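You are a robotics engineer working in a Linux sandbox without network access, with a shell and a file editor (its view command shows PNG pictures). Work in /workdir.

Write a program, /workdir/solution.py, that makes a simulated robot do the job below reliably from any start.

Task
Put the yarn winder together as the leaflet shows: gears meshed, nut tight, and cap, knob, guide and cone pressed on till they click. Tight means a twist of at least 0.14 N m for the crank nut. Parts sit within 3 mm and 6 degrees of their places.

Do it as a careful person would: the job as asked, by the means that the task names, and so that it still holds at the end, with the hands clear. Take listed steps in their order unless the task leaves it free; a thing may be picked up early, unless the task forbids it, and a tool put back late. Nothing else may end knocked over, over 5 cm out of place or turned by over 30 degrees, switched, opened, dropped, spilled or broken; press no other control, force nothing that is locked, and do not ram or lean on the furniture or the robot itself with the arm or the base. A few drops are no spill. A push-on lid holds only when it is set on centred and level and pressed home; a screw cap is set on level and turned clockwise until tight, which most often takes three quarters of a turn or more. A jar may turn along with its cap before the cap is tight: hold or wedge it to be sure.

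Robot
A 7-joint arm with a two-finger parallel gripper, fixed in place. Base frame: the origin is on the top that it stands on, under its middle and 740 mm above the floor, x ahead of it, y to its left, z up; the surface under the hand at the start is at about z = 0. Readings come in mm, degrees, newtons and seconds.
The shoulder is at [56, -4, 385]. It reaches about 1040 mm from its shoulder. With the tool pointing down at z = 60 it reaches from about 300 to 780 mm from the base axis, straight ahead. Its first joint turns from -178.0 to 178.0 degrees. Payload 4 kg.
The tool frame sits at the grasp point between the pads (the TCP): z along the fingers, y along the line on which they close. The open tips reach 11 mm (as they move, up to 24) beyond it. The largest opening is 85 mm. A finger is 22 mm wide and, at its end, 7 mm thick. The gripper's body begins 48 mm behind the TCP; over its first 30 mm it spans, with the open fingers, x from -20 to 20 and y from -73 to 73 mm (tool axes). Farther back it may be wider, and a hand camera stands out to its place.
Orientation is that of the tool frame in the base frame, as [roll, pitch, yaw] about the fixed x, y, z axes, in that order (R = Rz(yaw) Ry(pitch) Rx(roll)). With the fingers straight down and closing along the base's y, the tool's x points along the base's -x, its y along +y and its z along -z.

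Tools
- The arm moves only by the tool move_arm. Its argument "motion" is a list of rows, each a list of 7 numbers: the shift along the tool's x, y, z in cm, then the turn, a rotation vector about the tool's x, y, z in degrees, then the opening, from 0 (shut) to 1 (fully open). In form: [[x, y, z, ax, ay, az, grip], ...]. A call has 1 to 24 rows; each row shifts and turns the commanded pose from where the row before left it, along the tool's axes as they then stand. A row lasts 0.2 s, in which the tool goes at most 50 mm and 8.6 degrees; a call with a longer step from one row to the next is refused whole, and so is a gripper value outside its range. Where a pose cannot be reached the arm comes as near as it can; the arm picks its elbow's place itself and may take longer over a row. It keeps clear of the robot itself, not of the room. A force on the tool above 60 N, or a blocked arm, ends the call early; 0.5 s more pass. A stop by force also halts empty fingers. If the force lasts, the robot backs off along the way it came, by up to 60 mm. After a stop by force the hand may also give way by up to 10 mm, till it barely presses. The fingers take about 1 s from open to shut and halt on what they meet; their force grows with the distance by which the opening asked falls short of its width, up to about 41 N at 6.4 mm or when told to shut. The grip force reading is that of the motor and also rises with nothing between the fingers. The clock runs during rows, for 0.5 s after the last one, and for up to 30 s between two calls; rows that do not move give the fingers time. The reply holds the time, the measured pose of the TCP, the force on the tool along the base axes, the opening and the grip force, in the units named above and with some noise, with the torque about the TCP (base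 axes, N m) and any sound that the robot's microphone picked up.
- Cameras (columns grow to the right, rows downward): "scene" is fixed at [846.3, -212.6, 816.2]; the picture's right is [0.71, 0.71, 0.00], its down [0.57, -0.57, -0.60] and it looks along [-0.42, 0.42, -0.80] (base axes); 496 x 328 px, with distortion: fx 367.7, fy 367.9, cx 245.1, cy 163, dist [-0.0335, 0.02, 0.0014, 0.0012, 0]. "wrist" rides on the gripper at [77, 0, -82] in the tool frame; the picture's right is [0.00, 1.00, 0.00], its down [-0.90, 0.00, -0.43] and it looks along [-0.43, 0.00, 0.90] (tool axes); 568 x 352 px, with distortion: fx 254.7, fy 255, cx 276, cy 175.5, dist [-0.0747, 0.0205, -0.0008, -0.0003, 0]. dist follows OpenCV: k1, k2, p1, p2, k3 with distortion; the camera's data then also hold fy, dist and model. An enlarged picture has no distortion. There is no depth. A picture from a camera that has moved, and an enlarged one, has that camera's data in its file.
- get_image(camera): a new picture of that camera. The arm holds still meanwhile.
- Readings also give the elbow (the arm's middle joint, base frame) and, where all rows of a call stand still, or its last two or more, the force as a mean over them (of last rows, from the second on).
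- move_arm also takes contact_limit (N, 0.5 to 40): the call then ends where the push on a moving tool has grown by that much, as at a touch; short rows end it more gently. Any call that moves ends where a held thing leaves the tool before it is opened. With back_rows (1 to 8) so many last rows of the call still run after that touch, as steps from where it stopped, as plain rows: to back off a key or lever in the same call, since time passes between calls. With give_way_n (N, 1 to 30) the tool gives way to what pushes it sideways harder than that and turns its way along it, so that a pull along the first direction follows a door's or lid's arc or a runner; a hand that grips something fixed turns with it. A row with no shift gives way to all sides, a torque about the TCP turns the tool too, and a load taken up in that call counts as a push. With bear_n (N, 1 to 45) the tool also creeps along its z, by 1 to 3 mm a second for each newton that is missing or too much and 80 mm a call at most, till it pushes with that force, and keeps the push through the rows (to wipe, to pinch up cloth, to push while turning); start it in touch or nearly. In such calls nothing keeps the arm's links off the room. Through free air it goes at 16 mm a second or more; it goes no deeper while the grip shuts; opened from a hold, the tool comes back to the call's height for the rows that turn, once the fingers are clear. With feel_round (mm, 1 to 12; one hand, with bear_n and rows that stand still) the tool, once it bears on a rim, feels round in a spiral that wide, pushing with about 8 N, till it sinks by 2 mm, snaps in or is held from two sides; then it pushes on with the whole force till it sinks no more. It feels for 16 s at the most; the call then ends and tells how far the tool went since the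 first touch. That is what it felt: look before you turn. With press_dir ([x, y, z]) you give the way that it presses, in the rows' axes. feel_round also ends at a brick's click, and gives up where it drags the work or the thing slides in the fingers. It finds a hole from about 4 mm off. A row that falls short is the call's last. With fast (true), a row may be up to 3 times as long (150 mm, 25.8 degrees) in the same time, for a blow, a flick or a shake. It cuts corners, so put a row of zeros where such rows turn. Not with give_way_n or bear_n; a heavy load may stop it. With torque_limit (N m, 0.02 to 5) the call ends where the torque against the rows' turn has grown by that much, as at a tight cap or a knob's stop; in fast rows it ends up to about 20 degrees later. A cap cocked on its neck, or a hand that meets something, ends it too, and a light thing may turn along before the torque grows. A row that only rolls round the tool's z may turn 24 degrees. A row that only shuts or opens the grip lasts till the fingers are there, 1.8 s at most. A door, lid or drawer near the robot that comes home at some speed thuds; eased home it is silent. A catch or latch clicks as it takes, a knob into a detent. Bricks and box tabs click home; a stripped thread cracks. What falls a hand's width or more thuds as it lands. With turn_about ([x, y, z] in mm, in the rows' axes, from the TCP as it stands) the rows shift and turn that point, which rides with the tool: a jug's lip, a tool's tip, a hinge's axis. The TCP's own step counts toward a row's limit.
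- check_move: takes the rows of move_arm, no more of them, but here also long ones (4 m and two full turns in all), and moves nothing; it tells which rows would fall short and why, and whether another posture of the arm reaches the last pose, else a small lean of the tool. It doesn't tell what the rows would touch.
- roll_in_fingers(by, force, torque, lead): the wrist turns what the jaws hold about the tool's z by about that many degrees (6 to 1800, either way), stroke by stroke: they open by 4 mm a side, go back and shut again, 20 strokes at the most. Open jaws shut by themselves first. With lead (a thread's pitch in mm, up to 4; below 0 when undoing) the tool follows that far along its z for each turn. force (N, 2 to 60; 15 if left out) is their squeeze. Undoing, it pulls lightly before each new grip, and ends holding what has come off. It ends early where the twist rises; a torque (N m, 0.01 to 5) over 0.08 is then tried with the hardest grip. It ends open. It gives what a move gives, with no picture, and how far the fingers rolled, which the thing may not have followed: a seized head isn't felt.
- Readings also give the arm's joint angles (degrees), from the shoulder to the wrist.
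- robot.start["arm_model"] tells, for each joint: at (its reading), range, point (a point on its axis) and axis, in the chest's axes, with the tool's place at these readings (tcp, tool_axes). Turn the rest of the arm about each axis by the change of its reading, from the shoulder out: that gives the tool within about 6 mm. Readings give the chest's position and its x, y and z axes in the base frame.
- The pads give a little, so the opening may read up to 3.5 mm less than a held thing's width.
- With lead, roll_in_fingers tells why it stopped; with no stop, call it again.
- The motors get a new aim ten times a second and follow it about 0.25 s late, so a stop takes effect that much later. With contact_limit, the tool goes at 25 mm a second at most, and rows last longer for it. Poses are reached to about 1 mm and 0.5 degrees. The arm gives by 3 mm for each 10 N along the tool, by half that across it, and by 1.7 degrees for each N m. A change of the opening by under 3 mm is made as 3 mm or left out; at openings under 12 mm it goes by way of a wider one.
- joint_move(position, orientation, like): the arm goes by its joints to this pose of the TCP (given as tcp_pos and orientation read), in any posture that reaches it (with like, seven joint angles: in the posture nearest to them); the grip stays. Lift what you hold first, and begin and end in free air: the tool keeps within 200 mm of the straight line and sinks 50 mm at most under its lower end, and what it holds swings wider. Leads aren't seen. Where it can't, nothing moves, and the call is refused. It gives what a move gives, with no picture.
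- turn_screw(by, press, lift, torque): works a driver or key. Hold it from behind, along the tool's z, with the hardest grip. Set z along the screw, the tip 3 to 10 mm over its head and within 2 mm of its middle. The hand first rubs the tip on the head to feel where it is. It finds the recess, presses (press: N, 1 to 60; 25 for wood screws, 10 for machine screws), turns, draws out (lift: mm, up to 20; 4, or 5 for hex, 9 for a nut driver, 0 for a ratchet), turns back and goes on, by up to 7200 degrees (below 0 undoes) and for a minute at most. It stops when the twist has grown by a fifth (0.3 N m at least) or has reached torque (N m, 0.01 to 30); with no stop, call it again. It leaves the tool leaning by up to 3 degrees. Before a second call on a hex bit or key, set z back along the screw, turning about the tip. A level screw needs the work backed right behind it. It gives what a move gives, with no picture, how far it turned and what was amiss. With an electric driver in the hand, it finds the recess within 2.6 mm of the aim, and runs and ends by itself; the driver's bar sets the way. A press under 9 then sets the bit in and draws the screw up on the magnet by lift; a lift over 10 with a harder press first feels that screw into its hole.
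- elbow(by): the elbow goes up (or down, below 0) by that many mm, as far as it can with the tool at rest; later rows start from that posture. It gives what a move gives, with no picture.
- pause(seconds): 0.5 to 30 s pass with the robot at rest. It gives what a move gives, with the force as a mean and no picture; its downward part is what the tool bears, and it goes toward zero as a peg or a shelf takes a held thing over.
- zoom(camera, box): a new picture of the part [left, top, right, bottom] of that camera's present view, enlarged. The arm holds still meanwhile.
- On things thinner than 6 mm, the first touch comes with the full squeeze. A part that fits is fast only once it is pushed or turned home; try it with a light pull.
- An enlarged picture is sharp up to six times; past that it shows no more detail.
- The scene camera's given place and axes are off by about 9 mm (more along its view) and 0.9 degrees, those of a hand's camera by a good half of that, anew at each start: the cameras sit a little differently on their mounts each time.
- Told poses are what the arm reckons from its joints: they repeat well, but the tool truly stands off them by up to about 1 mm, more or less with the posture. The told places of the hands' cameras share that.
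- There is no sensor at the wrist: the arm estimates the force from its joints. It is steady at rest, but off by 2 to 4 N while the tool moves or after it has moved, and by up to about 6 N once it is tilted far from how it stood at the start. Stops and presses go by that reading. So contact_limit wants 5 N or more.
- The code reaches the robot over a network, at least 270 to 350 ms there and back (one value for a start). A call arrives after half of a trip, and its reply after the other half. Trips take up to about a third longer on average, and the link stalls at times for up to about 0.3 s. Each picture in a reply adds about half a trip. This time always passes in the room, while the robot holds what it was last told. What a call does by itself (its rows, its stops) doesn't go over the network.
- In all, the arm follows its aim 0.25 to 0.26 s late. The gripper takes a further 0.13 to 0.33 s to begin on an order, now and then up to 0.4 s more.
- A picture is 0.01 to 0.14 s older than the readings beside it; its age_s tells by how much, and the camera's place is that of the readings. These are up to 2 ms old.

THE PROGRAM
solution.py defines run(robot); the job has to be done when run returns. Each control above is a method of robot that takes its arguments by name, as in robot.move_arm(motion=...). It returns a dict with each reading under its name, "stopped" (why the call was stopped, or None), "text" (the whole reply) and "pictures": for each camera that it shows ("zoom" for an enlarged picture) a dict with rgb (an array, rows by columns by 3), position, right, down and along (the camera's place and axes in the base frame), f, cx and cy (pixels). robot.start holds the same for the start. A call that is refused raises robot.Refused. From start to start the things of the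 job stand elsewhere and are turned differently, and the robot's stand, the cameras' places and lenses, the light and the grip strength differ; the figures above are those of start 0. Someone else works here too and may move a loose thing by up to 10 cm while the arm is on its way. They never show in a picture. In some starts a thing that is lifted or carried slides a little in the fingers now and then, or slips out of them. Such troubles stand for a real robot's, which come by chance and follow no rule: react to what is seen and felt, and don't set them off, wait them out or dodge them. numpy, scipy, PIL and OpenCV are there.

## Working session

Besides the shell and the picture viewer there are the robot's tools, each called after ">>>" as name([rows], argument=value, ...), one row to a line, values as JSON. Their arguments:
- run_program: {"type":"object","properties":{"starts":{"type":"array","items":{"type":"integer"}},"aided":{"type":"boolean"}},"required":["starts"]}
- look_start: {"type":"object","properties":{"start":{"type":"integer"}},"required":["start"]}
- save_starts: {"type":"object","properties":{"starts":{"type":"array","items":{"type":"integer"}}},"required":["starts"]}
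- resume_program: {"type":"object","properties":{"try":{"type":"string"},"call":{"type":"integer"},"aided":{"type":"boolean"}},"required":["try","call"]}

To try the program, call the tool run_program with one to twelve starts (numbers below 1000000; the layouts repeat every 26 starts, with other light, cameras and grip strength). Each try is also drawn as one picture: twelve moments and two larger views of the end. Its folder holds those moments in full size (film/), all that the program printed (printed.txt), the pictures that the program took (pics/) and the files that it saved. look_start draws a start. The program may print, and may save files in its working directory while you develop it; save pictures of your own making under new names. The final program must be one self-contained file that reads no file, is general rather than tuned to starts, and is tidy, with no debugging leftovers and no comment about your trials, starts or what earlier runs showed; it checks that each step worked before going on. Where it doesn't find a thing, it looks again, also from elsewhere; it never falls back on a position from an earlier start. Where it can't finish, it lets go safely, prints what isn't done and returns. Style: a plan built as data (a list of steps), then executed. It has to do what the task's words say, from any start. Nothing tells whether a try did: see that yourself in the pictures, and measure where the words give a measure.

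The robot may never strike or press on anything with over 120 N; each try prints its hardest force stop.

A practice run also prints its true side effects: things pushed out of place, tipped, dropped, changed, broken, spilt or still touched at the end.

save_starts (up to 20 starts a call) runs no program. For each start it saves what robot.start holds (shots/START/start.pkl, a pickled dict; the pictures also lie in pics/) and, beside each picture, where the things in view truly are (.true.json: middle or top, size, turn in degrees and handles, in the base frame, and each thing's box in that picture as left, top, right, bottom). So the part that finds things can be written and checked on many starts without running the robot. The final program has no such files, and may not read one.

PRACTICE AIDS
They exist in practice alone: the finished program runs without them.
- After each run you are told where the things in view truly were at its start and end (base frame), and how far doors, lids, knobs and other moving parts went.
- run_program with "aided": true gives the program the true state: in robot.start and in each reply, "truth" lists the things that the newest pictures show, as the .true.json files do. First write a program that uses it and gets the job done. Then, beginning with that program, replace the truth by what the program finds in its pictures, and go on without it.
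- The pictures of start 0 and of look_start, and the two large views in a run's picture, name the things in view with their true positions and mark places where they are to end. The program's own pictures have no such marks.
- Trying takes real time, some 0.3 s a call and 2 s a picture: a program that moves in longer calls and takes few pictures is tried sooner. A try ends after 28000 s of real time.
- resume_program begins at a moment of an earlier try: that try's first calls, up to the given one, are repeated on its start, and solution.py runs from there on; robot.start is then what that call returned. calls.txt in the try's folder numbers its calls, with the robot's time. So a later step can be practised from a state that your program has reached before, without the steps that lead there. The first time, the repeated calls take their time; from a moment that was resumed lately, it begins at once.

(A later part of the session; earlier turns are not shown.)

```bash
cd /workdir && cat src/00_head.py src/10_shapes.py
```

```text
"""Puts the yarn winder together as its leaflet shows.

The hand camera surveys the table and is calibrated on the winder's base. Each part is then found
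by its colour, measured by fitting its outline, taken with a grasp that is planned clear of
everything else, and fitted by feel. Lengths are in mm, angles in degrees and forces in N; a pose
is a 4 x 4 matrix in the robot's base frame.
"""
import contextlib
import functools
import itertools
import math
from dataclasses import dataclass, field, replace

import cv2
import numpy as np
from scipy import fft, ndimage, optimize
from scipy.sparse import csgraph
from scipy.spatial.transform import Rotation

UP = np.array([0.0, 0.0, 1.0])


class Setback(Exception):
    """Something did not go as planned; the step may be tried again."""


# ------------------------------------------------------------------------------------- geometry

def frame(place=(0, 0, 0), axes=None):
    pose = np.eye(4)
    pose[:3, 3] = place
    if axes is not None:
        pose[:3, :3] = axes
    return pose


def turn(*vector):
    """The rotation matrix of a rotation vector given in degrees."""
    return cv2.Rodrigues(np.radians(np.array(vector, float)))[0]


def turn_of(axes):
    return np.degrees(Rotation.from_matrix(axes).as_rotvec())


def spun(pose, angle):
    """The pose turned about its own z."""
    return pose @ frame(axes=turn(0, 0, angle))


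def shifted(pose, shift):
    return frame(pose[:3, 3] + shift, pose[:3, :3])


def inverse(pose):
    return frame(-pose[:3, 3] @ pose[:3, :3], pose[:3, :3].T)


def carry(pose, points):
    return np.asarray(points, float) @ pose[:3, :3].T + pose[:3, 3]


def carry_each(poses, points):
    return points @ poses[:, :3, :3].transpose(0, 2, 1) + poses[:, None, :3, 3]


def unit(vectors):
    return vectors / (np.linalg.norm(vectors, axis=-1, keepdims=True) + 1e-12)


def length(vector):
    return float(np.linalg.norm(vector))


def angle_between(a, b):
    return math.degrees(math.acos(np.clip(unit(a) @ unit(b), -1, 1)))


def heading(vector):
    return math.degrees(math.atan2(vector[1], vector[0]))


def wrapped(angle):
    return (angle + 180) % 360 - 180


def pointing(yaw, tilt):
    """Axes whose z leans by `tilt` from the vertical towards the heading `yaw`."""
    return turn(0, 0, yaw) @ turn(0, tilt, 0)


def circle(count):
    angles = np.arange(count) * 2 * np.pi / count
    return np.c_[np.cos(angles), np.sin(angles), np.zeros(count)]


def line(start, end, step=30.0, swing=8.0):
    """Poses from `start` (left out) straight to `end`, at most `step` mm and `swing` deg apart."""
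    shift = end[:3, 3] - start[:3, 3]
    twist = turn_of(start[:3, :3].T @ end[:3, :3])
    count = max(1, math.ceil(max(length(shift) / step, length(twist) / swing)))
    return [frame(start[:3, 3] + shift * t, start[:3, :3] @ turn(*twist * t))
            for t in np.arange(1, count + 1) / count]


# --------------------------------------------------------------------------------------- shapes

class Solid:
    """A box, or a cylinder about its z: what clearances and lines of sight are reckoned with."""

    def __init__(self, pose, half, is_round=False):
        self.pose, self.half, self.is_round = pose, np.array(half, float), is_round
        self.back = inverse(pose)
        rim = circle(16) if is_round else np.array([[1, 1, 0], [-1, 1, 0], [-1, -1, 0], [1, -1, 0]])
        self.corners = carry(pose, np.vstack([rim - UP, rim + UP]) * self.half)

    def moved(self, pose):
        return Solid(pose @ self.pose, self.half, self.is_round)

    def distance(self, points):
        local = np.abs(carry(self.back, points))
        if self.is_round:
            over = np.stack([np.hypot(local[..., 0], local[..., 1]) - self.half[0],
                             local[..., 2] - self.half[2]], -1)
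        else:
            over = local - self.half
        return np.linalg.norm(np.maximum(over, 0), axis=-1) + np.minimum(over.max(-1), 0)

    def hides(self, points, eye):
        """Whether the solid stands between each point and the eye."""
        origin = carry(self.back, eye)
        rays = carry(self.back, points) - origin + 1e-9
        ends = np.stack([(-self.half - origin) / rays, (self.half - origin) / rays])
        enter, leave = ends.min(0).max(-1), ends.max(0).min(-1)
        if self.is_round:
            a, b = (rays[:, :2] ** 2).sum(1), rays[:, :2] @ origin[:2]
            root = np.sqrt(np.maximum(b * b - a * (origin[:2] @ origin[:2] - self.half[0] ** 2), 0))
            enter, leave = np.maximum(enter, (-b - root) / a), np.minimum(leave, (root - b) / a)
        return np.maximum(enter, 0) < np.minimum(leave, 1 - 1.5 / np.linalg.norm(rays, axis=1))

    def surface(self, step):
        spans = [np.linspace(-h, h, math.ceil(2 * h / step) + 1) for h in self.half]
        if self.is_round:
            radius, top = self.half[0], self.half[2]
            rings = [(radius, z) for z in spans[2]]
            rings += [(r, z) for r in np.arange(radius - step, 0, -step) for z in (-top, top)]
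            local = np.vstack([circle(math.ceil(6.3 * r / step) + 2) * r + UP * z for r, z in rings])
        else:
            local = np.stack(np.meshgrid(*spans), -1).reshape(-1, 3)
            local = local[(np.abs(local) > self.half - 1e-6).any(1)]
        return carry(self.pose, local)


def box(xs, ys, zs, pose=frame()):
    spans = np.array([xs, ys, zs], float)
    return Solid(pose @ frame(spans.mean(1)), np.abs(spans[:, 1] - spans[:, 0]) / 2)


def drum(radius, low, high, pose=frame()):
    return Solid(pose @ frame(UP * (low + high) / 2), (radius, radius, (high - low) / 2), True)


class Lathe:
    """A turned form. Its profile lists (radius, height): outwards, up the side, and inwards."""

    def __init__(self, profile, pose=frame(), lowest_edge=-1.0):
        self.profile, self.pose, self.back = np.array(profile, float), pose, inverse(pose)
        self.steps = np.diff(self.profile, axis=0)
        normals = unit(self.steps[:, ::-1] * (1, -1))
        points, tangents, sides, marks = [], [], [], []
        for i, (radius, z) in enumerate(self.profile[1:-1]):
            if z >= lowest_edge:
                rim = circle(int(np.clip(3.2 * radius, 14, 64)))
                points.append(rim * radius + UP * z)
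                tangents.append(np.cross(UP, rim))
                sides.append(np.stack([rim * n[0] + UP * n[1] for n in normals[i:i + 2]], 1))
                marks.append(np.full(len(rim), normals[i] @ normals[i + 1] < 0.8))
        self.rims = [np.concatenate(part) for part in (points, tangents, sides, marks)]
        self.walls = np.array([(*(start + step * t), step[0] / step[1])
                               for start, step in zip(self.profile, self.steps)
                               if step[1] > 1.4 and start[1] >= lowest_edge
                               for t in (np.arange(0.5, step[1] / 2.2) * 2.2 / step[1])]).reshape(-1, 3)

    def edges(self, eye):
        """Points, tangents and outward normals (zero at a crease) of the edges that face the eye."""
        eye = carry(self.back, eye)
        points, tangents, outward = facing_edges(*self.rims, eye)
        radius, z, slope = self.walls.T
        cosine = (radius + slope * (eye[2] - z)) / (math.hypot(eye[0], eye[1]) + 1e-9)
        seen = np.abs(cosine) < 1
        for side in (-1, 1):
            angle = math.atan2(eye[1], eye[0]) + side * np.arccos(cosine[seen])
            out = np.c_[np.cos(angle), np.sin(angle), 0 * angle]
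            points = np.vstack([points, out * radius[seen, None] + UP * z[seen, None]])
            tangents = np.vstack([tangents, out * slope[seen, None] + UP])
            outward = np.vstack([outward, out])
        axes = self.pose[:3, :3].T
        return carry(self.pose, points), tangents @ axes, outward @ axes

    def contains(self, points):
        local = carry(self.back, points)
        radius, z = np.hypot(local[..., 0], local[..., 1]), local[..., 2]
        inside = np.zeros(z.shape, bool)
        for (r0, z0), (dr, dz) in zip(self.profile, self.steps):
            if dz:
                inside ^= ((z0 > z) != (z0 + dz > z)) & (radius + 0.15 * np.sign(dz) < r0 + (z - z0) * dr / dz)
        return inside


class Slab:
    """A box with rounded edges; those that do not lie on the table are fitted."""

    def __init__(self, solid, rounding=0.0, step=6.0):
        self.core, self.rounding = Solid(solid.pose, solid.half - rounding), rounding
        half, rows = self.core.half, []
        for along, a, b in ((0, 1, 2), (1, 0, 2), (2, 0, 1)):
            for side_a, side_b in itertools.product((-1, 1), (1,) if along < 2 else (-1, 1)):
                tangent, normals = np.eye(3)[along], np.eye(3)[[a, b]] * [[side_a], [side_b]]
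                rows += [(normals.sum(0) * half + tangent * t, tangent, normals)
                         for t in np.arange(step / 2 - half[along], half[along] - 2, step)]
        points, tangents, sides = map(np.array, zip(*rows))
        axes = solid.pose[:3, :3].T
        self.rims = carry(solid.pose, points), tangents @ axes, sides @ axes, np.zeros(len(rows), bool)

    def edges(self, eye):
        points, tangents, outward = facing_edges(*self.rims, eye)
        across = unit(np.cross(points - eye, tangents))
        return points + across * np.sign((across * outward).sum(1))[:, None] * self.rounding, tangents, outward

    def contains(self, points):
        return self.core.distance(points) < self.rounding - 0.2


def facing_edges(points, tangents, sides, creased, eye):
    facing = np.einsum('nsk,nk->ns', sides, eye - points) > 0
    outline = facing[:, 0] != facing[:, 1]
    seen = outline | (facing[:, 0] & creased)
    return points[seen], tangents[seen], (unit(sides.sum(1)) * outline[:, None])[seen]


class Shape:
    """A rigid thing: exact `forms` for fitting its edges, and `solids` for its bulk."""

    def __init__(self, forms, solids, step=3.0):
        self.forms, self.solids = forms, solids
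        self.bulk = [solid for solid in solids if solid.half[:2].min() > 4.8]
        self.bulk.sort(key=lambda solid: -solid.half.prod())
        self.cloud = np.vstack([solid.surface(step) for solid in solids])
        self.middle = (self.cloud.min(0) + self.cloud.max(0)) / 2
        self.radius = np.linalg.norm(self.cloud - self.middle, axis=1).max()

    def edges(self, eye):
        """The edges that the shape does not hide itself: points, tangents, outward normals."""
        points, tangents, outward = map(np.vstack, zip(*(form.edges(eye) for form in self.forms)))
        reach = np.cumsum(np.linspace(0.8, 3.0, 40))
        rays = points[:, None] + unit(eye - points)[:, None] * reach[reach < 2 * self.radius, None]
        seen = ~np.any([form.contains(rays).any(1) for form in self.forms], axis=0)
        return points[seen], tangents[seen], outward[seen]


def rounded_top(radius, top, rounding):
    return [(radius - rounding * (1 - math.cos(a)), top - rounding * (1 - math.sin(a)))
            for a in np.radians([0, 30, 60, 90])] + [(0, top)]


def bore_mouth(radius, depth):
    return [(0, depth), (radius, depth), (radius, 1.1), (radius + 1.1, 0)]


def pin(radius, low, top):
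    return [(radius, low), (radius, top - 1.1), (radius - 1.1, top), (0, top)]


def wheel(root, hub, *extras):
    profile = [(5.15, 0), (root, 0), (root, 10), (hub, 10), (hub, 24), (6.2, 24), (5.15, 22.9), (5.15, 0)]
    return Shape([Lathe(profile, lowest_edge=8)], [drum(root + 4.6, 0, 10), drum(hub, 10, 24), *extras])


def at_x(x):
    return frame((x, 0, 0))


# The base's frame lies on the table under the idler's axle; its x points to the crank's axle.
SOCKET, SPINDLE, AXLE, CRANK = at_x(-120.4), at_x(-45.4), at_x(0), at_x(67.8)
WASHER = [(0, 16), (10, 16), (10, 18)]
PLATE = box((-137.7, 116.8), (-37.5, 37.5), (0, 16))
TABS = [box((x - 12, x + 12), (side * 36, side * 59.5), (0, 3)) for x in (-84.5, 70) for side in (-1, 1)]
BASE_SHAPE = Shape(
    [Lathe(WASHER + pin(4, 18, 50), SPINDLE), Lathe(WASHER + pin(5, 18, 52.5), AXLE),
     Lathe(WASHER + [(5, 18), (5, 42)] + pin(2.95, 42, 56), CRANK),
     Lathe([(0, 16), (10.9, 16), (10.9, 36), (6.2, 36), (4.7, 34.5), (4.7, 18), (0, 18)], SOCKET),
     Slab(PLATE, 3.5)],
    [PLATE, *TABS, drum(4, 16, 50, SPINDLE), drum(5, 16, 52.5, AXLE), drum(5, 16, 42, CRANK),
     drum(3, 42, 56, CRANK), drum(11, 16, 36, SOCKET)], step=4)

LANDMARKS = np.vstack([PLATE.corners[4:], [(-120.4, 0, 36), (-45.4, 0, 50), (0, 0, 52.5), (67.8, 0, 56)]])

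BLOCK_BODY = box((-75, 75), (-40, 40), (0, 20))
BLOCK_HOLES = [frame((x, 0, 4)) for x in (-49.5, 49.5)]
BLOCK_SHAPE = Shape([Slab(BLOCK_BODY)], [BLOCK_BODY, drum(5, 20, 33, at_x(-35)), drum(5, 20, 33, at_x(35))], step=4)

# The leaflet's frame lies under the middle of its lower edge; it leans back towards +y.
LEAFLET_SHAPE = Shape([], [box((-212, 212), (0, 297), (-3, 0), frame(axes=turn(63.5, 0, 0))),
                           box((-212, 212), (0, 195), (0, 3)), box((-212, 212), (135, 195), (0, 265))], step=6)

CRANK_PIN = frame((28, 0, 10))
BARREL = frame((0, 0, 24), turn(0, 22, 0))
EYELET = np.array([(8.8 * math.sin(a), 0.9 * a, 119.9 - 8.8 * math.cos(a)) for a in np.linspace(0, 8, 40)])

SMALL_GEAR_SHAPE = Shape(
    [Lathe([(0, 0), (14.9, 0), (14.9, 10), (9.5, 10), (9.5, 40)] + pin(5, 40, 54), lowest_edge=8)],
    [drum(19.5, 0, 10), drum(9.5, 10, 40), drum(5, 40, 54)])
IDLER_SHAPE = wheel(24.9, 9.5)
CRANK_GEAR_SHAPE = wheel(37.2, 10.8, drum(3.5, 0, 16, CRANK_PIN))
PIN_SHAPE = Shape([Lathe([(0, 0)] + pin(3.35, 0, 16))], [drum(3.4, 0, 16)])
NUT_SHAPE = Shape([Lathe([(3.2, 0), (8, 0), (8, 3.5), (12.8, 3.5), (12.8, 14.5), (3.2, 14.5), (3.2, 0)])],
                  [drum(13, 0, 15)])
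CAP_SHAPE = Shape([Lathe(bore_mouth(5, 10) + [(9, 0)] + rounded_top(9, 15, 2.8))], [drum(9, 0, 15)])
KNOB_SHAPE = Shape([Lathe(bore_mouth(3.7, 15) + [(8.45, 0)] + rounded_top(8.45, 40, 3.8))], [drum(8.5, 0, 40)])
GUIDE_SHAPE = Shape(
    [Lathe([(0, 0), (3.4, 0), (4.5, 1.1), (4.5, 16), (8, 16), (8, 49), (3.5, 55), (1.7, 55), (1.7, 109), (0, 109)])],
    [drum(4.5, 0, 16), drum(8, 16, 53), drum(1.8, 53, 109), box((-11, 11), (-1, 8), (109, 131))])
CONE_SHAPE = Shape(
    [Lathe([(0, 0), (41.8, 0), (41.8, 4.1), (17.8, 4.1), (14.6, 83), (16, 84), (16, 88), (14, 90), (0, 90)], BARREL),
     Lathe(bore_mouth(5.2, 13) + [(10.45, 0), (10.45, 28), (0, 28)])],
    [drum(42, 0, 4, BARREL), drum(17.3, 4, 44, BARREL), drum(15.8, 44, 90, BARREL), drum(10.5, 0, 24)])

STAND = Shape([], [box((-110, 130), (-170, 190), (0, 102)), drum(55, 0, 440, at_x(60)),
                   drum(30, 0, 900, frame((-70, 160, 0)))], step=6)


def fingertip(gap):
    """How far the fingertips reach beyond the TCP at this opening."""
    return 11 + 0.95 * (math.sqrt(57.1 ** 2 - (gap / 2 - 5) ** 2) - 43)


def fingers(gap):
    """The fingers at this opening, in the tool's frame; the first four solids are their tips."""
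    half, tip = gap / 2, fingertip(gap)
    link = frame((0, half + 25, tip - 51), turn(-140 - 1.1 * half, 0, 0))
    finger = [box((-11, 11), (half, half + 7.5), (tip - 38, tip)),
              box((-11, 11), (half, half + 12.5), (tip - 42, tip - 6)),
              box((-19, 19), (half + 2, half + 16), (-70, tip - 39)),
              box((-14, 14), (half + 2, half + 30), (tip - 60, tip - 42)),
              box((-14, 14), (-8, 8), (-6, 55), link)]
    both = [solid.moved(spun(frame(), angle)) for solid in finger for angle in (0, 180)]
    return both + [box((-20, 20), (-62, 62), (-95, -60))]


WRIST = [drum(40, -110, -64), drum(47, -345, -100), box((-68, -35), (-22, 22), (-135, -75)),
         box((-17, 17), (-25, 25), (-38, 2), frame((77, 0, -82), turn(0, -25.5, 0))),
         box((30, 80), (-15, 15), (-135, -98)), box((30, 85), (-50, 50), (-195, -135))]
```

```bash
cd /workdir && cat src/40_world.py
```

```text
# --------------------------------------------------------------------------------------- things

@dataclass(frozen=True, eq=False)
class Grip:
    """The round stretch of a part that the pads may close on, and its length if it can be held by its ends.

    `tilts` are those of its axis at which the part may be let go; from some it tips into a rest by itself.
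    """
    width: float
    low: float
    high: float
    tilts: tuple = (0,)
    ends: float = 0.0
    axis: np.ndarray = field(default_factory=frame)


@dataclass(frozen=True, eq=False)
class Rest:
    """A way to lie: the tilts of the thing's axis, its rolls about that, and how many headings tell it apart."""
    tilts: tuple = (0,)
    headings: int = 1
    rolls: tuple = (0,)
    floor: float = 0.0
    slack: tuple = (10, 10, 0.5, 0.3, 0.3, 10)


@dataclass(frozen=True, eq=False)
class Thing:
    """Its first rest is the one that it comes in. `settle` decides what its outline leaves open.

    `face` points to the side from which it is best seen; a fit has to score `sure` to count.
    """
    name: str
    shape: Shape
    colour: Colour
    rests: tuple = ()
    grip: Grip = None
    settle: callable = None
    face: tuple = (0, 0, 0)
    sure: float = 0.3

    def laid(self, axes, floor=0.0):
        """The pose with these axes that has its middle over the origin and its foot on `floor`."""
        middle = axes @ self.shape.middle
        return frame((-middle[0], -middle[1], floor - (self.shape.cloud @ axes[2]).min()), axes)

    def end_for_end(self, pose):
        return pose @ frame(2 * self.shape.middle, turn(180, 0, 0))

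    @functools.cache
    def resting(self, rest):
        axis = self.grip.axis[:3, :3] if self.grip else np.eye(3)
        return np.array([self.laid(pointing(yaw, tilt) @ turn(0, 0, roll) @ axis.T, rest.floor)
                         for tilt in rest.tilts for yaw in np.arange(0, 360, 360 / rest.headings)
                         for roll in rest.rolls])


def find_spin(marks, view, pose, blockers):
    """The pose, turned about its z so that the marks lie where the view shows bare metal."""
    poses = [spun(pose, angle) for angle in range(0, 360, 2)]
    points = np.array([carry(turned, marks) for turned in poses])
    metal = sample(cv2.GaussianBlur(view.likeness(GREY), (0, 0), 1.5 / view.grain(pose[:3, 3])), view.project(points))
    return poses[(metal * view.shows(points.reshape(-1, 3), blockers).reshape(metal.shape)).sum(1).argmax()]


def find_pin(view, pose, blockers):
    """The crank gear's pose, turned so that its pin is where the view shows it."""
    pose = find_spin(carry(CRANK_PIN, np.outer((4, 8, 12, 16), UP)), view, pose, blockers)
    slack = (2, 2, 0.5, 0.2, 0.2, 1)
    found = max((fit(PIN, spun(pose, angle) @ CRANK_PIN, [view], slack, blockers, reaches=(2, 1, 0.6))
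                 for angle in range(-12, 13, 4)), key=lambda find: find.support)
    return spun(pose, heading(carry(inverse(pose), found.pose[:3, 3])))


def find_bore(view, pose, blockers):
    """The knob's pose, end for end if need be: its groove is nearer to the end with the bore."""
    rim = circle(48)
    rim = rim[rim @ unit(carry(inverse(pose), view.eye[:3, 3]) * (1, 1, 0)) > 0.7] * 8.45
    heights = np.arange(10, 30.1, 0.2)
    light = sample(view.logs.mean(2), view.project(carry(pose, rim + UP * heights[:, None, None]))).mean(1)
    groove = heights[(ndimage.median_filter(light, 21) - light).argmax()]
    return pose if groove < 20 else KNOB.end_for_end(pose)


def find_hub(view, pose, blockers):
    """The cone's pose, rolled about its barrel so that its slanting hub is where the view shows it."""
    poses = [spun(pose @ BARREL, angle) @ inverse(BARREL) for angle in range(0, 360, 12)]
    flange = [CONE_SHAPE.solids[0].moved(pose), *blockers]
    return max(poses, key=lambda rolled: fit(HUB, rolled, [view], (1,) * 6, flange, reaches=(1.2,)).support)


def lying(tilt, roll=0):
    return Rest((tilt,), 36, (roll,), slack=(10, 10, 0.5, 1, 1, 10))


ANY_WAY = (10, 10, 6, 10, 10, 10)
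UPRIGHT, UPSIDE_DOWN, PROPPED = Rest(), Rest((180,)), Rest((15,), 8, floor=2, slack=ANY_WAY)

BASE = Thing('base', BASE_SHAPE, CREAM, (Rest(headings=72, slack=(10, 10, 8, 0.5, 0.5, 10)),))
LEAFLET = Thing('leaflet', LEAFLET_SHAPE, WHITE)
BLOCK = Thing('peg block', BLOCK_SHAPE, WOOD, (Rest(headings=48),), sure=0.6)
PIN = Thing('crank pin', PIN_SHAPE, GREY)
HUB = Thing('hub of the cone', Shape(CONE_SHAPE.forms[1:], CONE_SHAPE.solids[3:]), WHITE)
SMALL_GEAR = Thing('small gear', SMALL_GEAR_SHAPE, WHITE, (UPRIGHT, lying(108)), Grip(19, 18, 40, (0, 108)))
IDLER = Thing('idler gear', IDLER_SHAPE, YELLOW, (UPRIGHT, PROPPED), Grip(19, 12.5, 24))
CRANK_GEAR = Thing('crank gear', CRANK_GEAR_SHAPE, RED, (UPRIGHT, PROPPED), Grip(21.6, 12.5, 24), find_pin)
NUT = Thing('crank nut', NUT_SHAPE, BLACK, (UPRIGHT, lying(90), UPSIDE_DOWN),
            Grip(26, 2.5, 15, (0, 20, 90), 15), sure=0.4)
CAP = Thing('axle cap', CAP_SHAPE, BLUE, (UPRIGHT, lying(90), UPSIDE_DOWN),
            Grip(18, 2.2, 13, (0, 20, 90, 110), 15), sure=0.4)
KNOB = Thing('crank knob', KNOB_SHAPE, WOOD, (lying(90), UPRIGHT), Grip(17, 10, 37, (0, 90), 40), find_bore, sure=0.45)
GUIDE = Thing('yarn guide', GUIDE_SHAPE, BLACK, (Rest(floor=4, slack=(10, 10, 0.5, 1, 1, 10)), lying(90, 90)),
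              Grip(16, 23, 49, (90,)), functools.partial(find_spin, EYELET))
CONE = Thing('winding cone', CONE_SHAPE, WHITE, (Rest((107, 92, 77), 24, (0, 90, 180, 270), slack=ANY_WAY),),
             Grip(35, 8, 80, (107,), axis=BARREL), find_hub, face=(0, 0, -1), sure=0.38)
LOOSE = (BLOCK, CONE, CRANK_GEAR, IDLER, SMALL_GEAR, GUIDE, NUT, KNOB, CAP)


# ---------------------------------------------------------------------------------------- world

CORNER, EXTENT = np.array([-400.0, -1120.0]), np.array([1680, 2240])
COARSE, FINE = 8, 2
BARE, TALL = -99.0, 900.0
WALL_DEPTH, ELBOW_BERTH = 110, 100


def grid(cell, corner=CORNER, extent=EXTENT):
    """The middles of the cells of a grid on the table, as an array of points by x and y."""
    xs, ys = (start + np.arange(cell / 2, size, cell) for start, size in zip(corner, extent))
    return np.stack(np.broadcast_arrays(xs[:, None], ys, 0.0), -1)


class Room:
    """The height of all that is in the hand's way over each spot of the table, and poses that led to setbacks.

    What may be tall over a wide area counts as a wall, which the elbow has to keep off as well.
    """

    def __init__(self, unknown, clouds, snags):
        self.snags = snags
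        split = np.ones((COARSE // FINE,) * 2, np.float32)
        walls = ndimage.distance_transform_edt(unknown == TALL, COARSE) > WALL_DEPTH
        self.wall_distance = np.kron(ndimage.distance_transform_edt(~walls, COARSE) - WALL_DEPTH, split)
        self.heights = np.kron(unknown, split)
        for cloud in clouds:
            np.maximum.at(self.heights, self.cells(cloud), cloud[:, 2])
        self.grown = {}

    def cells(self, points):
        return tuple(np.clip(((points[..., i] - CORNER[i]) / FINE).astype(int), 0, self.heights.shape[i] - 1)
                     for i in (0, 1))

    def clears(self, poses, cloud, aside, above):
        """For each pose of the tool, whether its cloud keeps these distances beside and above everything."""
        if aside not in self.grown:
            cells = round(aside / FINE)
            square = cv2.dilate(self.heights, np.ones((2 * (cells // 2) + 1,) * 2, np.uint8))
            cross = cv2.getStructuringElement(cv2.MORPH_CROSS, (3, 3))
            self.grown[aside] = np.maximum(cv2.dilate(square, cross, iterations=cells - cells // 2), 0)
        points = carry_each(np.float32(poses), np.float32(cloud))
        return (points[..., 2] > self.grown[aside][self.cells(points)] + above).all(1)

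    def cramp(self, poses):
        """For each pose of the tool, the cost of the elbow coming close to a wall."""
        return 5 * np.maximum(ELBOW_BERTH - self.wall_distance[self.cells(elbows_for(poses))], 0)

    def space(self, points, height=0):
        """How far each point on the table is from the nearest thing over this height."""
        taken = cv2.dilate(self.heights, np.ones((3, 3), np.uint8)) > height
        return cv2.distanceTransform(np.uint8(~taken), cv2.DIST_L2, 5)[self.cells(points)] * FINE


class World:
    """What the pictures have shown: where the known things are, and how tall the rest may be."""

    def __init__(self, camera):
        self.camera = camera
        self.poses = {}
        self.doubted = set(LOOSE)
        self.fallen = set()
        self.decoys = []
        self.snags = []
        self.views = []
        self.last_known = {}
        self.fixed = {BASE, LEAFLET}
        self.ground = grid(COARSE)
        self.unknown = np.full(self.ground.shape[:2], TALL, np.float32)

    def solids(self, *without):
        return [solid.moved(pose) for thing, pose in self.poses.items() if thing not in without
                for solid in thing.shape.solids]

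    def middle(self, thing):
        return carry(self.poses[thing], thing.shape.middle)

    def room(self, *without):
        out = self.ground - SHOULDER
        radius, ahead = np.hypot(out[..., 0], out[..., 1]), out[..., 0] > 0.25 * np.abs(out[..., 1])
        unknown = np.where(radius < np.where(ahead, 490, 230), np.minimum(self.unknown, 300), self.unknown)
        unknown[STAND.solids[0].distance(self.ground) < 12] = BARE
        if LEAFLET in self.poses:
            unknown[LEAFLET_SHAPE.solids[1].moved(self.poses[LEAFLET]).distance(self.ground) < 14] = BARE
        clouds = [carry(pose, thing.shape.cloud) for thing, pose in self.poses.items() if thing not in without]
        return Room(unknown, [STAND.cloud, *clouds], self.snags)

    def carve(self, view):
        """Lowers the unknown to the steep lines of sight that end on the table or on a known thing."""
        free = cv2.morphologyEx(np.uint8(view.likeness(TABLE) > 0.5), cv2.MORPH_CLOSE, np.ones((3, 3), np.uint8))
        _, labels, stats, _ = cv2.connectedComponentsWithStats(free)
        free = (labels > 0) & (stats[labels, cv2.CC_STAT_AREA] > 1500)
        free = (free | view.cover(self.solids(LEAFLET, *self.doubted), 4)) & ~view.cover(view.hand, 3)
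        steep = np.linalg.norm(self.ground - view.eye[:3, 3], axis=-1) < 2 * view.eye[2, 3]
        for level in range(0, 450, 15):
            higher = steep & (self.unknown > level)
            columns, rows = np.round(np.clip(view.project(self.ground[higher] + UP * level), -1, 9999)).astype(int).T
            seen = (columns >= 0) & (rows >= 0) & (columns < view.size[1]) & (rows < view.size[0])
            seen[seen] = free[rows[seen], columns[seen]]
            self.unknown[higher] = np.where(seen, level or BARE, self.unknown[higher])

    def map_out(self, base):
        """Starts afresh from this pose of the base and the views taken so far."""
        self.poses = {BASE: frame(base[:3, 3] * (1, 1, 0), turn(0, 0, heading(base[:3, 0])))}
        self.unknown[:] = TALL
        for view in self.views:
            self.carve(view)
        self.place_leaflet()

    def place_leaflet(self):
        """Finds the leaflet by its lower edge: a line of its length that faces the base, with table in front."""
        along = np.arange(-200, 201, 10)
        marks = [(x, y, -1) for x in along for y in (10, 26)] + [(x, y, 1) for x in along for y in (-10, -22)]
        marks = np.array(marks + [(x, y, 3) for x in (-238, -224, 224, 238) for y in (-10, 0, 10)], float)
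        bare = np.float32(self.unknown < 0) * 2 - 1
        best = 0.45
        for yaw in range(-24, 25, 2):
            axes = spun(self.poses[BASE], yaw)[:3, :3]
            feet = carry(self.poses[BASE], grid(6, (-150, 50), (300, 300)).reshape(-1, 3))
            cells = (feet[:, None, :2] + marks[:, :2] @ axes[:2, :2].T - CORNER) / COARSE - 0.5
            scores = sample(bare, cells[..., ::-1]) @ marks[:, 2] / np.abs(marks[:, 2]).sum()
            if scores.max() > best:
                best, self.poses[LEAFLET] = scores.max(), frame(feet[scores.argmax()] * (1, 1, 0), axes)

    def evidence(self, view, thing):
        """For each pixel: 1 where it may show the thing, below 0 where it shows something else."""
        like = view.likeness(thing.colour)
        evidence = like - (1 - like) * (0.3 + 0.7 * view.likeness(TABLE))
        shades = (CREAM, WHITE) if thing.colour in (CREAM, WHITE) else (thing.colour,)
        unlike = [other for other in self.poses if other is not LEAFLET and other.colour not in shades]
        evidence[view.cover(view.hand + self.solids(thing, *unlike, *self.doubted), 2)] = -0.1
        return evidence

    def sightings(self, view, thing):
        """Places where the view shows a patch of the thing's colour and size on the table."""
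        bulk = thing.shape.bulk[0].moved(thing.resting(thing.rests[0])[0])
        size = np.sqrt(np.sort(bulk.half)[1:].prod())
        centre = self.poses.get(BASE, frame(view.eye[:3, 3]))[:2, 3]
        points = grid(max(2.5, size / 4), centre - 620, (1240, 1240)) + UP * bulk.pose[2, 3]
        pixels, spread = view.project(points), size / max(2.5, size / 4)
        like = sample(np.maximum(self.evidence(view, thing), 0), pixels)
        table = cv2.GaussianBlur(sample(view.likeness(TABLE), pixels), (0, 0), 1.6 * spread)
        near, round_about = (cv2.GaussianBlur(like, (0, 0), k * spread) for k in (0.55, 1.6))
        promise = (near - round_about) * np.minimum(table * 4, 1) * (STAND.solids[0].distance(points) > 20)
        peaks = (promise > 0.15) & (promise == ndimage.maximum_filter(promise, int(3 * spread)))
        peaks[peaks] = ~STAND.solids[0].hides(points[peaks], view.eye[:3, 3])
        far = np.linalg.norm(points[peaks][:, :2] - centre, axis=1) / 480
        return list(points[peaks][np.argsort(-promise[peaks] / (1 + far ** 6))])

    def floor_under(self, view, thing, point):
        """The height of the surface that a fallen thing lies on, if the view shows it at the point."""
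        tops = [0.0]
        for other in (self.fixed | {BLOCK}) & set(self.poses) - {LEAFLET}:
            bulk = other.shape.bulk[0].moved(self.poses[other])
            top = bulk.corners[:, 2].max()
            if bulk.distance(view.at_height(view.project(point), top + 10) - UP * 11) < 0:
                tops.append(top)
        return max(tops) if thing in self.fallen else 0.0

    def holders(self, thing):
        """The poses in which the thing may stand in a holder."""
        return [self.poses[BLOCK] @ hole for hole in BLOCK_HOLES] if thing is GUIDE and BLOCK in self.poses else []

    def guesses(self, view, thing, point):
        """Poses, each with its slack, that may explain the thing's colour near the point."""
        if thing in self.poses and length(self.middle(thing) - point) < 25:
            yield self.poses[thing], (3, 3, 0.5, 1, 1, 3)
            if thing in self.fallen and UPSIDE_DOWN in thing.rests:
                yield thing.end_for_end(self.poses[thing]), (3, 3, 0.5, 1, 1, 3)
        if self.holders(thing):
            yield from ((pose, (2, 2, 0.5, 1, 1, 3)) for pose in self.holders(thing)
                        if length(pose[:2, 3] - point[:2]) < 40)
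            if thing not in self.fallen:
                return
        evidence = self.evidence(view, thing)
        for rest in thing.rests if thing in self.fallen else thing.rests[:1]:
            poses = thing.resting(rest).copy()
            poses[:, 2, 3] += self.floor_under(view, thing, point)
            poses[:, :2, 3] += view.at_height(view.project(point), carry(poses[0], thing.shape.middle)[2])[:2]
            tried, matches = [], match_silhouettes(view, evidence, thing.shape, poses)
            for pose, fill in matches:
                axis = (pose @ thing.grip.axis)[:3, 2] if thing.grip else pose[:3, 0]
                is_new = all(angle_between(axis, other) > 12 for other in tried)
                if is_new and len(tried) < 6 and fill > max(0.1, 0.7 * matches[0][1]):
                    tried.append(axis)
                    yield pose, rest.slack

    def recognise(self, view, thing, point):
        """The find that best explains what the view shows near the point."""
        blockers = self.solids(thing, *self.doubted)

        def best_fit(guesses):
            reaches = np.geomspace(max(2.0, thing.shape.radius / 10), 0.6, 5)
            return max(((fit(thing, pose, [view], slack, blockers, reaches=reaches), slack) for pose, slack in guesses),
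                       key=lambda pair: pair[0].support, default=(Find(), None))

        best, slack = best_fit(self.guesses(view, thing, point))
        if 0 < best.score < thing.sure + 0.15 and (thing.shape.radius < 45 or thing is BASE):
            steps = [0 * UP, *circle(6) * 3.5, *circle(9) * 7.5]
            spins = (-5, 0, 5) if thing is BASE else (0,)
            best, _ = best_fit((shifted(spun(best.pose, spin), step), slack) for step in steps for spin in spins)
        if thing in self.fallen and best.score > 0:
            leaning = fit(thing, best.pose, [view], ANY_WAY, blockers)
            best, slack = (leaning, ANY_WAY) if leaning.beats(best) else (best, slack)
        if thing.settle and best.score > thing.sure / 2:
            best = fit(thing, thing.settle(view, best.pose, blockers), [view], slack, blockers, reaches=(2, 1, 0.6))
        return best

    def portrait(self, thing, point):
        return self.camera.close(point, 1.25 * thing.shape.radius + 12)

    def examine(self, thing, point):
        """Takes a close picture at the point and tells whether the thing is there; notes its pose."""
        find = self.recognise(self.portrait(thing, point), thing, point)
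        if find.score > thing.sure:
            self.poses[thing], self.last_known[thing] = find.pose, carry(find.pose, thing.shape.middle)
            self.doubted.discard(thing)
        else:
            self.decoys.append((thing, point))
        return find.score > thing.sure

    def measure(self, thing, pose, slack):
        """Takes a close picture of the thing and fits it."""
        view = self.portrait(thing, carry(pose, thing.shape.middle))
        return fit(thing, pose, [view], slack, self.solids(thing, *self.doubted))

    def resettle(self, thing):
        """Sees how a thing that sits on its post is turned by now."""
        view = self.portrait(thing, self.middle(thing))
        self.poses[thing] = thing.settle(view, self.poses[thing], self.solids(thing))

    def lose(self, thing, pose):
        """Notes that the thing has fallen somewhere near the pose."""
        self.doubted.add(thing)
        self.fallen.add(thing)
        self.last_known[thing] = pose[:3, 3] * (1, 1, 0)

    def promising(self, thing, points):
        """The points, with those last at which the thing was sought in vain."""
        return sorted(points, key=lambda point: sum(sought is thing and length(point - decoy) < 25
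                                                    for sought, decoy in self.decoys))

    def leads(self, thing):
        """Places about which to look for the thing, the likeliest first."""
        if thing in self.last_known:
            yield from [self.last_known[thing]] * 2
        elif self.holders(thing):
            yield from [self.middle(BLOCK)] * 2
        else:
            seen = [self.sightings(view, thing)[:2] for view in self.views]
            yield from self.promising(thing, [point for points in itertools.zip_longest(*seen)
                                              for point in points if point is not None])[:3]
        yield from self.middle(BASE) + np.vstack([np.zeros(3), circle(8) * 300])

    def nearest_part(self, part, reach):
        """The loose part that lies closest to this one, if any is within the reach."""
        cloud = carry(self.poses[part], part.shape.cloud)
        gaps = {other: min(solid.moved(self.poses[other]).distance(cloud).min() for solid in other.shape.solids)
                for other in self.poses if other.grip and other not in (part, *self.fixed)}
        return min((other for other in gaps if gaps[other] < reach), key=gaps.get, default=None)

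    def has_left(self, view, thing):
        """Whether the view shows bare table where the thing was."""
        bulk = thing.shape.bulk[0]
        points = carry(self.poses[thing] @ bulk.pose, circle(8) * bulk.half * 0.5)
        points = points[view.shows(points, self.solids(thing), 8)]
        bare = view.likeness(TABLE) - view.likeness(thing.colour)
        return len(points) > 4 and np.median(sample(bare, view.project(points)[None])) > 0.5

    def glance(self):
        """Takes a wide picture, notices what has moved, and seeks all that is in doubt."""
        view = self.camera.wide()
        self.doubted |= {thing for thing in self.poses if thing not in self.fixed and self.has_left(view, thing)}
        if GUIDE in self.doubted - self.fallen:
            self.doubted.add(BLOCK)
        for thing in LOOSE:
            if thing in self.doubted:
                points = [carry(pose, thing.shape.middle) for pose in self.holders(thing)]
                if thing in self.fallen or not points:
                    points += self.sightings(view, thing)
                points = [point for point in points if view.shows(point[None], border=12)[0]
                          and angle_between(view.eye[:3, 3] - point, UP) < 55]
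                any(self.examine(thing, point) for point in self.promising(thing, points)[:2])
        self.carve(view)
```

```bash
cd /workdir && cat src/70_job.py
```

```text
# ------------------------------------------------------------------------------------------ job

SPINS = np.arange(0, 360, 15)
NUT_PITCH, SNUG_TWIST, TIGHT_TWIST = 1.0, 0.2, 0.28
HARDEST_PUSH = 36
TOLERANCE = 3
ATTEMPTS = 6
EASY, HOPELESS = 80, 1000


@dataclass(frozen=True, eq=False)
class Seat:
    """Where a part ends on its host, and how far above that it meets its post.

    `slants` bounds the hand's slant from the part's axis; `wishes` prices the part's SPINS.
    """
    part: Thing
    host: Thing
    place: np.ndarray
    entry: float
    slants: tuple = (0, 0)
    wishes: np.ndarray = field(default_factory=lambda: np.zeros(len(SPINS)))


class Job:
    """The steps of the job. Each checks its result and raises a Setback if that is amiss."""

    def __init__(self, robot):
        self.hand = Hand(robot)
        self.arm, self.camera, self.world = self.hand.arm, self.hand.camera, self.hand.world
        self.setbacks = 0

    @property
    def variation(self):
        """An angle by which to look from elsewhere after a setback."""
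        return (0, 20, -20)[self.setbacks % 3]

    def survey(self):
        """Looks over the whole table from high up and finds the base."""
        arm, world = self.arm, self.world
        foot = SHOULDER * (1, 1, 0)
        out = (arm.pose[:3, 3] - foot) * (1, 1, 0)
        high = shifted(arm.aim, UP * max(0, 400 - arm.aim[2, 3]))
        arm.opening = 0.0
        arm.go(high, shifted(high, -unit(out) * max(0, length(out) - 430)))
        spin, side = math.copysign(160, arm.joints[6]), math.copysign(1, out[1])
        views = []
        for bearing in side * (np.array([50, 0, -50]) + self.variation):
            lookout = frame(foot + turn(0, 0, bearing) @ (370, 0, 500), turn(0, 0, bearing + spin) @ DOWN)
            self.hand.swing(joints_for(lookout)[0])
            views.append(self.camera.wide())
        world.views += views
        self.camera.balance(views)
        find = max((world.recognise(view, BASE, point) for view in views for point in world.sightings(view, BASE)[:2]),
                   key=lambda find: find.score, default=Find())
        if find.score < 0.22:
            raise Setback('the base is nowhere to be seen')
        world.map_out(find.pose)

    def calibrate(self):
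        """Measures the base from three sides, and with that how the camera truly sits on the hand."""
        world, camera, sides = self.world, self.camera, []
        for spin in np.array([110, 0, -110]) * math.copysign(1, self.arm.joints[6]) + self.variation:
            def wish(backs, joints):
                return np.abs(joints[:, 6] - spin) + 60 * np.abs(backs[:, 2] - 0.85)

            self.hand.look_at(world.middle(BASE), 270, wish, BASE)
            world.views.append(camera.wide())
            find = world.recognise(world.views[-1], BASE, world.middle(BASE))
            if find.score > BASE.sure / 2:
                views = [camera.close(carry(find.pose, (x, 0, 25)), 60) for x in (-95, -10, 75)]
                find = fit(BASE, find.pose, views, (10, 10, 10, 1, 1, 3), reaches=(3, 2, 1, 0.6, 0.6))
                if find.score > BASE.sure:
                    sides.append((views, find.pose))
        if len(sides) < 3:
            raise Setback('the base could not be measured from all sides')
        for _ in range(3):
            base, misfit = camera.calibrate([(views[1], pose) for views, pose in sides], LANDMARKS)
            sides = [(views, fit(BASE, base, views, (1.5, 1.5, 1.5, 0.2, 0.2, 0.3), reaches=(2, 1, 0.6, 0.6)).pose)
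                     for views, _ in sides]
        if misfit > 1:
            camera.error = frame()
            raise Setback('the views of the base disagree')
        world.map_out(base)

    def find_parts(self):
        """Finds every part, so that the hand can keep clear of them all."""
        self.world.glance()
        if GUIDE in self.world.doubted:
            with contextlib.suppress(Setback):
                self.hand.seek(BLOCK)
        for thing in LOOSE:
            if thing.grip:
                self.hand.seek(thing)

    def clear_base(self, *spared):
        """Sets aside the parts that lie on the base or against it, as far as they can be taken."""
        world = self.world
        for part in LOOSE:
            if part.grip and part in world.poses and part not in (*world.fixed, *spared):
                feet = carry(inverse(world.poses[BASE]) @ world.poses[part], part.shape.cloud) * (1, 1, 0)
                if PLATE.distance(feet).min() < 8:
                    self.hand.set_aside(part)

    def home(self, seat):
        return self.world.poses[seat.host] @ seat.place

    def seating(self, seat, pose, room):
        """The best transfer of the part from the pose to its seat, or None."""
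        targets = np.array([spun(self.home(seat), spin) for spin in SPINS])
        holds = picks(seat.part, pose, side_holds(seat.part, seat.slants), room, self.arm.joints, 300)
        return transfer(seat.part, pose, holds, targets, seat.wishes, room)

    def prospect(self, seat, pose, room):
        """The cost of seating the part from the pose. If that cannot be done, it is a help that it can be stood up."""
        plan = self.seating(seat, pose, room)
        if plan:
            return plan.cost
        holds = picks(seat.part, pose, side_holds(seat.part, (0, 54)), room, self.arm.joints, 1)
        return HOPELESS + holds.costs.min(initial=HOPELESS)

    def detour(self, seat, pose, room):
        """The transfer that lays the part where its prospect is best, and that prospect."""
        best, least = None, math.inf
        for plan in itertools.islice(layings(seat.part, pose, room, self.arm.joints), 12):
            cost = self.prospect(seat, plan.target, room)
            if cost < least:
                best, least = plan, cost
            if least < EASY:
                break
        return best, least

    def choose_transfer(self, seat):
        """Plans how to bring the part to its seat; first moves it, or what hems it in, if that helps."""
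        hand, world, part = self.hand, self.world, seat.part
        for attempt in range(5):
            hand.inspect(part)
            pose, room = world.poses[part], world.room(part)
            plan = self.seating(seat, pose, room)
            if plan and (attempt or plan.cost < EASY):
                return plan
            detour, onward = self.detour(seat, pose, room)
            if plan and plan.cost < onward + 25:
                return plan
            if detour:
                hand.lay(detour)
            elif attempt and (neighbour := world.nearest_part(part, 60 + 40 * self.setbacks)):
                hand.set_aside(neighbour)
        raise Setback(f'there is no way to take the {part.name}')

    def height(self, seat):
        """How far the load is above its seat."""
        return self.hand.load_pose[2, 3] - self.home(seat)[2, 3]

    def thread(self, seat, target):
        """Lowers the load on to its post, feeling for the hole if need be. Gives the force read in free air."""
        hand, arm = self.hand, self.arm
        for search in (4, 8):
            hand.hover(target, seat.entry + 7)
            idle = arm.force
            arm.feel(shifted(target, -UP * 1.5) @ hand.load.hold, 8)
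            hand.check_way(False)
            if self.height(seat) > seat.entry - 4:
                arm.creep([], 10, idle, feel_round=search)
                hand.check_way(False)
            if self.height(seat) < seat.entry - 4:
                return idle
            hand.lift(HOVER)
        raise Setback(f'the {seat.part.name} does not go on to its post')

    def perch(self, seat):
        """The pose of the part on its seat, turned as it is now."""
        home = self.home(seat)
        return spun(home, heading(home[:3, :3].T @ self.world.poses[seat.part][:3, 0]))

    def height_seen(self, seat):
        """How far above its seat the camera shows the part on its post; infinite if it is not there."""
        world, part, pose = self.world, seat.part, self.perch(seat)
        view = world.portrait(part, carry(pose, part.shape.middle))
        find = max((fit(part, shifted(pose, UP * rise), [view], (0.5, 0.5, 4, 0.5, 0.5, 4), world.solids(part))
                    for rise in np.arange(0, seat.entry, 6)), key=lambda find: find.support)
        return find.pose[2, 3] - pose[2, 3] if find.score > part.sure / 2 else math.inf

    def check_seated(self, seat):
        """Checks by sight, if need be from a second side, that the part is on its seat."""
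        world, part = self.world, seat.part
        seen = self.height_seen(seat)
        if abs(seen) > TOLERANCE:
            self.hand.look_anew(part, world.middle(part), NEAR)
            seen = self.height_seen(seat)
        world.poses[part] = self.perch(seat)
        if seen == math.inf:
            world.lose(part, world.poses[part])
            raise Setback(f'the {part.name} is not on its post')
        if abs(seen) > TOLERANCE:
            world.poses[part] = shifted(world.poses[part], UP * seen)
            raise Setback(f'the {part.name} is {seen:.0f} mm off its seat')

    def release(self, seat, idle):
        self.hand.let_go(idle)
        self.check_seated(seat)

    def mesh(self, seat, idle):
        """Turns a gear to and fro under a light push until its teeth drop between those of its neighbour."""
        hand, arm = self.hand, self.arm
        for angle in (8, -16, 20, -24, 28, -32):
            if self.height(seat) < 1.5:
                break
            gear = arm.aim @ inverse(hand.load.hold)
            arm.creep([pose @ hand.load.hold for pose in line(gear, spun(gear, angle), swing=2)], 6, idle)
            hand.check_way(False)
            arm.feel(shifted(arm.aim, -UP * (self.height(seat) + 1.5)), 8)
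        if self.height(seat) > 6:
            hand.lift(seat.entry)
            raise Setback(f'the {seat.part.name} does not mesh')
        self.release(seat, idle)

    def press(self, seat, idle):
        """Presses harder and harder until the part clicks, and lets go."""
        for _ in range(20):
            push = (self.arm.force - idle)[2]
            if self.arm.clicks or push > HARDEST_PUSH or self.height(seat) < -8:
                break
            self.arm.bear(push + 12, idle)
        if not self.arm.clicks:
            self.hand.lift(seat.entry + HOVER)
            raise Setback(f'the {seat.part.name} does not click')
        self.hand.let_go(idle)

    def mount(self, seat, fasten):
        """Takes the part, lowers it on to its post, and leaves the rest to `fasten`."""
        hand, world = self.hand, self.world
        self.clear_base(seat.part)
        if seat.host is not BASE:
            hand.look_anew(seat.host, world.middle(seat.host), NEAR)
            world.resettle(seat.host)
        plan = self.choose_transfer(seat)
        hand.take(plan)
        self.arm.clicks = 0
        fasten(self, seat, self.thread(seat, plan.target))
        world.fixed.add(seat.part)

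    def tighten(self, seat):
        """Runs the nut down until it is snug, nips it tight, and checks by sight that it is down."""
        hand, arm, world = self.hand, self.arm, self.world
        width = NUT.grip.width
        poses = np.array([frame(UP * (6 + fingertip(width)), turn(0, 0, spin) @ DOWN) for spin in SPINS])
        nut, room = world.poses[NUT], world.room(NUT)
        costs = sum(crowding(spun(nut @ poses, stroke), width + PLAY, room) for stroke in (45, 90, 135))
        costs = costs + 0.2 * np.abs(joints_for(nut @ poses)[:, 6] - 90)
        holds = picks(NUT, nut, Holds(width, poses, costs), room, arm.joints, 1)
        if not len(holds.poses):
            raise Setback('the nut cannot be reached from above')
        hand.approach(NUT, width, holds.poses[0])
        for _ in range(6):
            is_tight = arm.screw(900, SNUG_TWIST, NUT_PITCH)
            if 'stopped' in arm.text:
                break
        if is_tight:
            arm.screw(30, TIGHT_TWIST, NUT_PITCH)
        arm.jaws(width + PLAY)
        hand.withdraw()
        self.check_seated(seat)
        if not is_tight:
            raise Setback('the nut is not tight')

    def stand_clear(self):
        """Leaves what may still be in the fingers, and draws the hand well back from the winder."""
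        for leave in (self.hand.park_load, self.hand.lower_load):
            with contextlib.suppress(Setback):
                if self.hand.load:
                    leave()
        with contextlib.suppress(Setback):
            if BASE in self.world.poses:
                self.hand.look_anew(BASE, self.world.middle(BASE), 380)

    def attempt(self, step):
        """Does the step, again and again if it meets setbacks. Tells whether it is done."""
        self.setbacks = 0
        while self.setbacks < ATTEMPTS:
            try:
                if self.hand.load:
                    self.hand.park_load()
                step.action(self, *step.arguments)
                return True
            except Setback as setback:
                print(f'{step.title}: {setback}')
                self.world.snags.append(self.hand.goal)
                self.setbacks += 1
        return False


@dataclass(frozen=True)
class Step:
    title: str
    action: callable
    arguments: tuple = ()


def raised(pose, height):
    return pose @ frame(UP * height)


SMALL_GEAR_SEAT = Seat(SMALL_GEAR, BASE, raised(SPINDLE, 18), entry=32, slants=(0, 72))
IDLER_SEAT = Seat(IDLER, BASE, raised(AXLE, 18), entry=34.5)
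CRANK_GEAR_SEAT = Seat(CRANK_GEAR, BASE, raised(CRANK, 18), entry=38, wishes=0.2 * np.abs(wrapped(SPINS + 45)))
NUT_START = Seat(NUT, BASE, raised(CRANK, 48.7), entry=7.3, slants=(0, 45))
NUT_SEAT = Seat(NUT, BASE, raised(CRANK, 42.3), entry=13.7)
CAP_SEAT = Seat(CAP, BASE, raised(AXLE, 43.2), entry=9.3, slants=(0, 45))
KNOB_SEAT = Seat(KNOB, CRANK_GEAR, CRANK_PIN, entry=16, slants=(0, 72))
GUIDE_SEAT = Seat(GUIDE, BASE, raised(SOCKET, 16.7), entry=19.3, slants=(54, 80),
                  wishes=np.where(SPINS % 180, 0, SPINS / 9 - 50))
CONE_SEAT = Seat(CONE, BASE, raised(SPINDLE, 58), entry=14, slants=(0, 90))

PLAN = [
    Step('survey the table', Job.survey),
    Step('calibrate the camera', Job.calibrate),
    Step('find the parts', Job.find_parts),
    Step('put on the small gear', Job.mount, (SMALL_GEAR_SEAT, Job.mesh)),
    Step('mesh the idler gear', Job.mount, (IDLER_SEAT, Job.mesh)),
    Step('mesh the crank gear', Job.mount, (CRANK_GEAR_SEAT, Job.mesh)),
    Step('put on the nut', Job.mount, (NUT_START, Job.release)),
    Step('tighten the nut', Job.tighten, (NUT_SEAT,)),
    Step('press on the cap', Job.mount, (CAP_SEAT, Job.press)),
    Step('press on the knob', Job.mount, (KNOB_SEAT, Job.press)),
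    Step('press in the guide', Job.mount, (GUIDE_SEAT, Job.press)),
    Step('press on the cone', Job.mount, (CONE_SEAT, Job.press)),
]


def run(robot):
    job = Job(robot)
    for done, step in enumerate(PLAN):
        if not job.attempt(step):
            print('Not done:', ', '.join(step.title for step in PLAN[done:]))
            break
    job.stand_clear()
```

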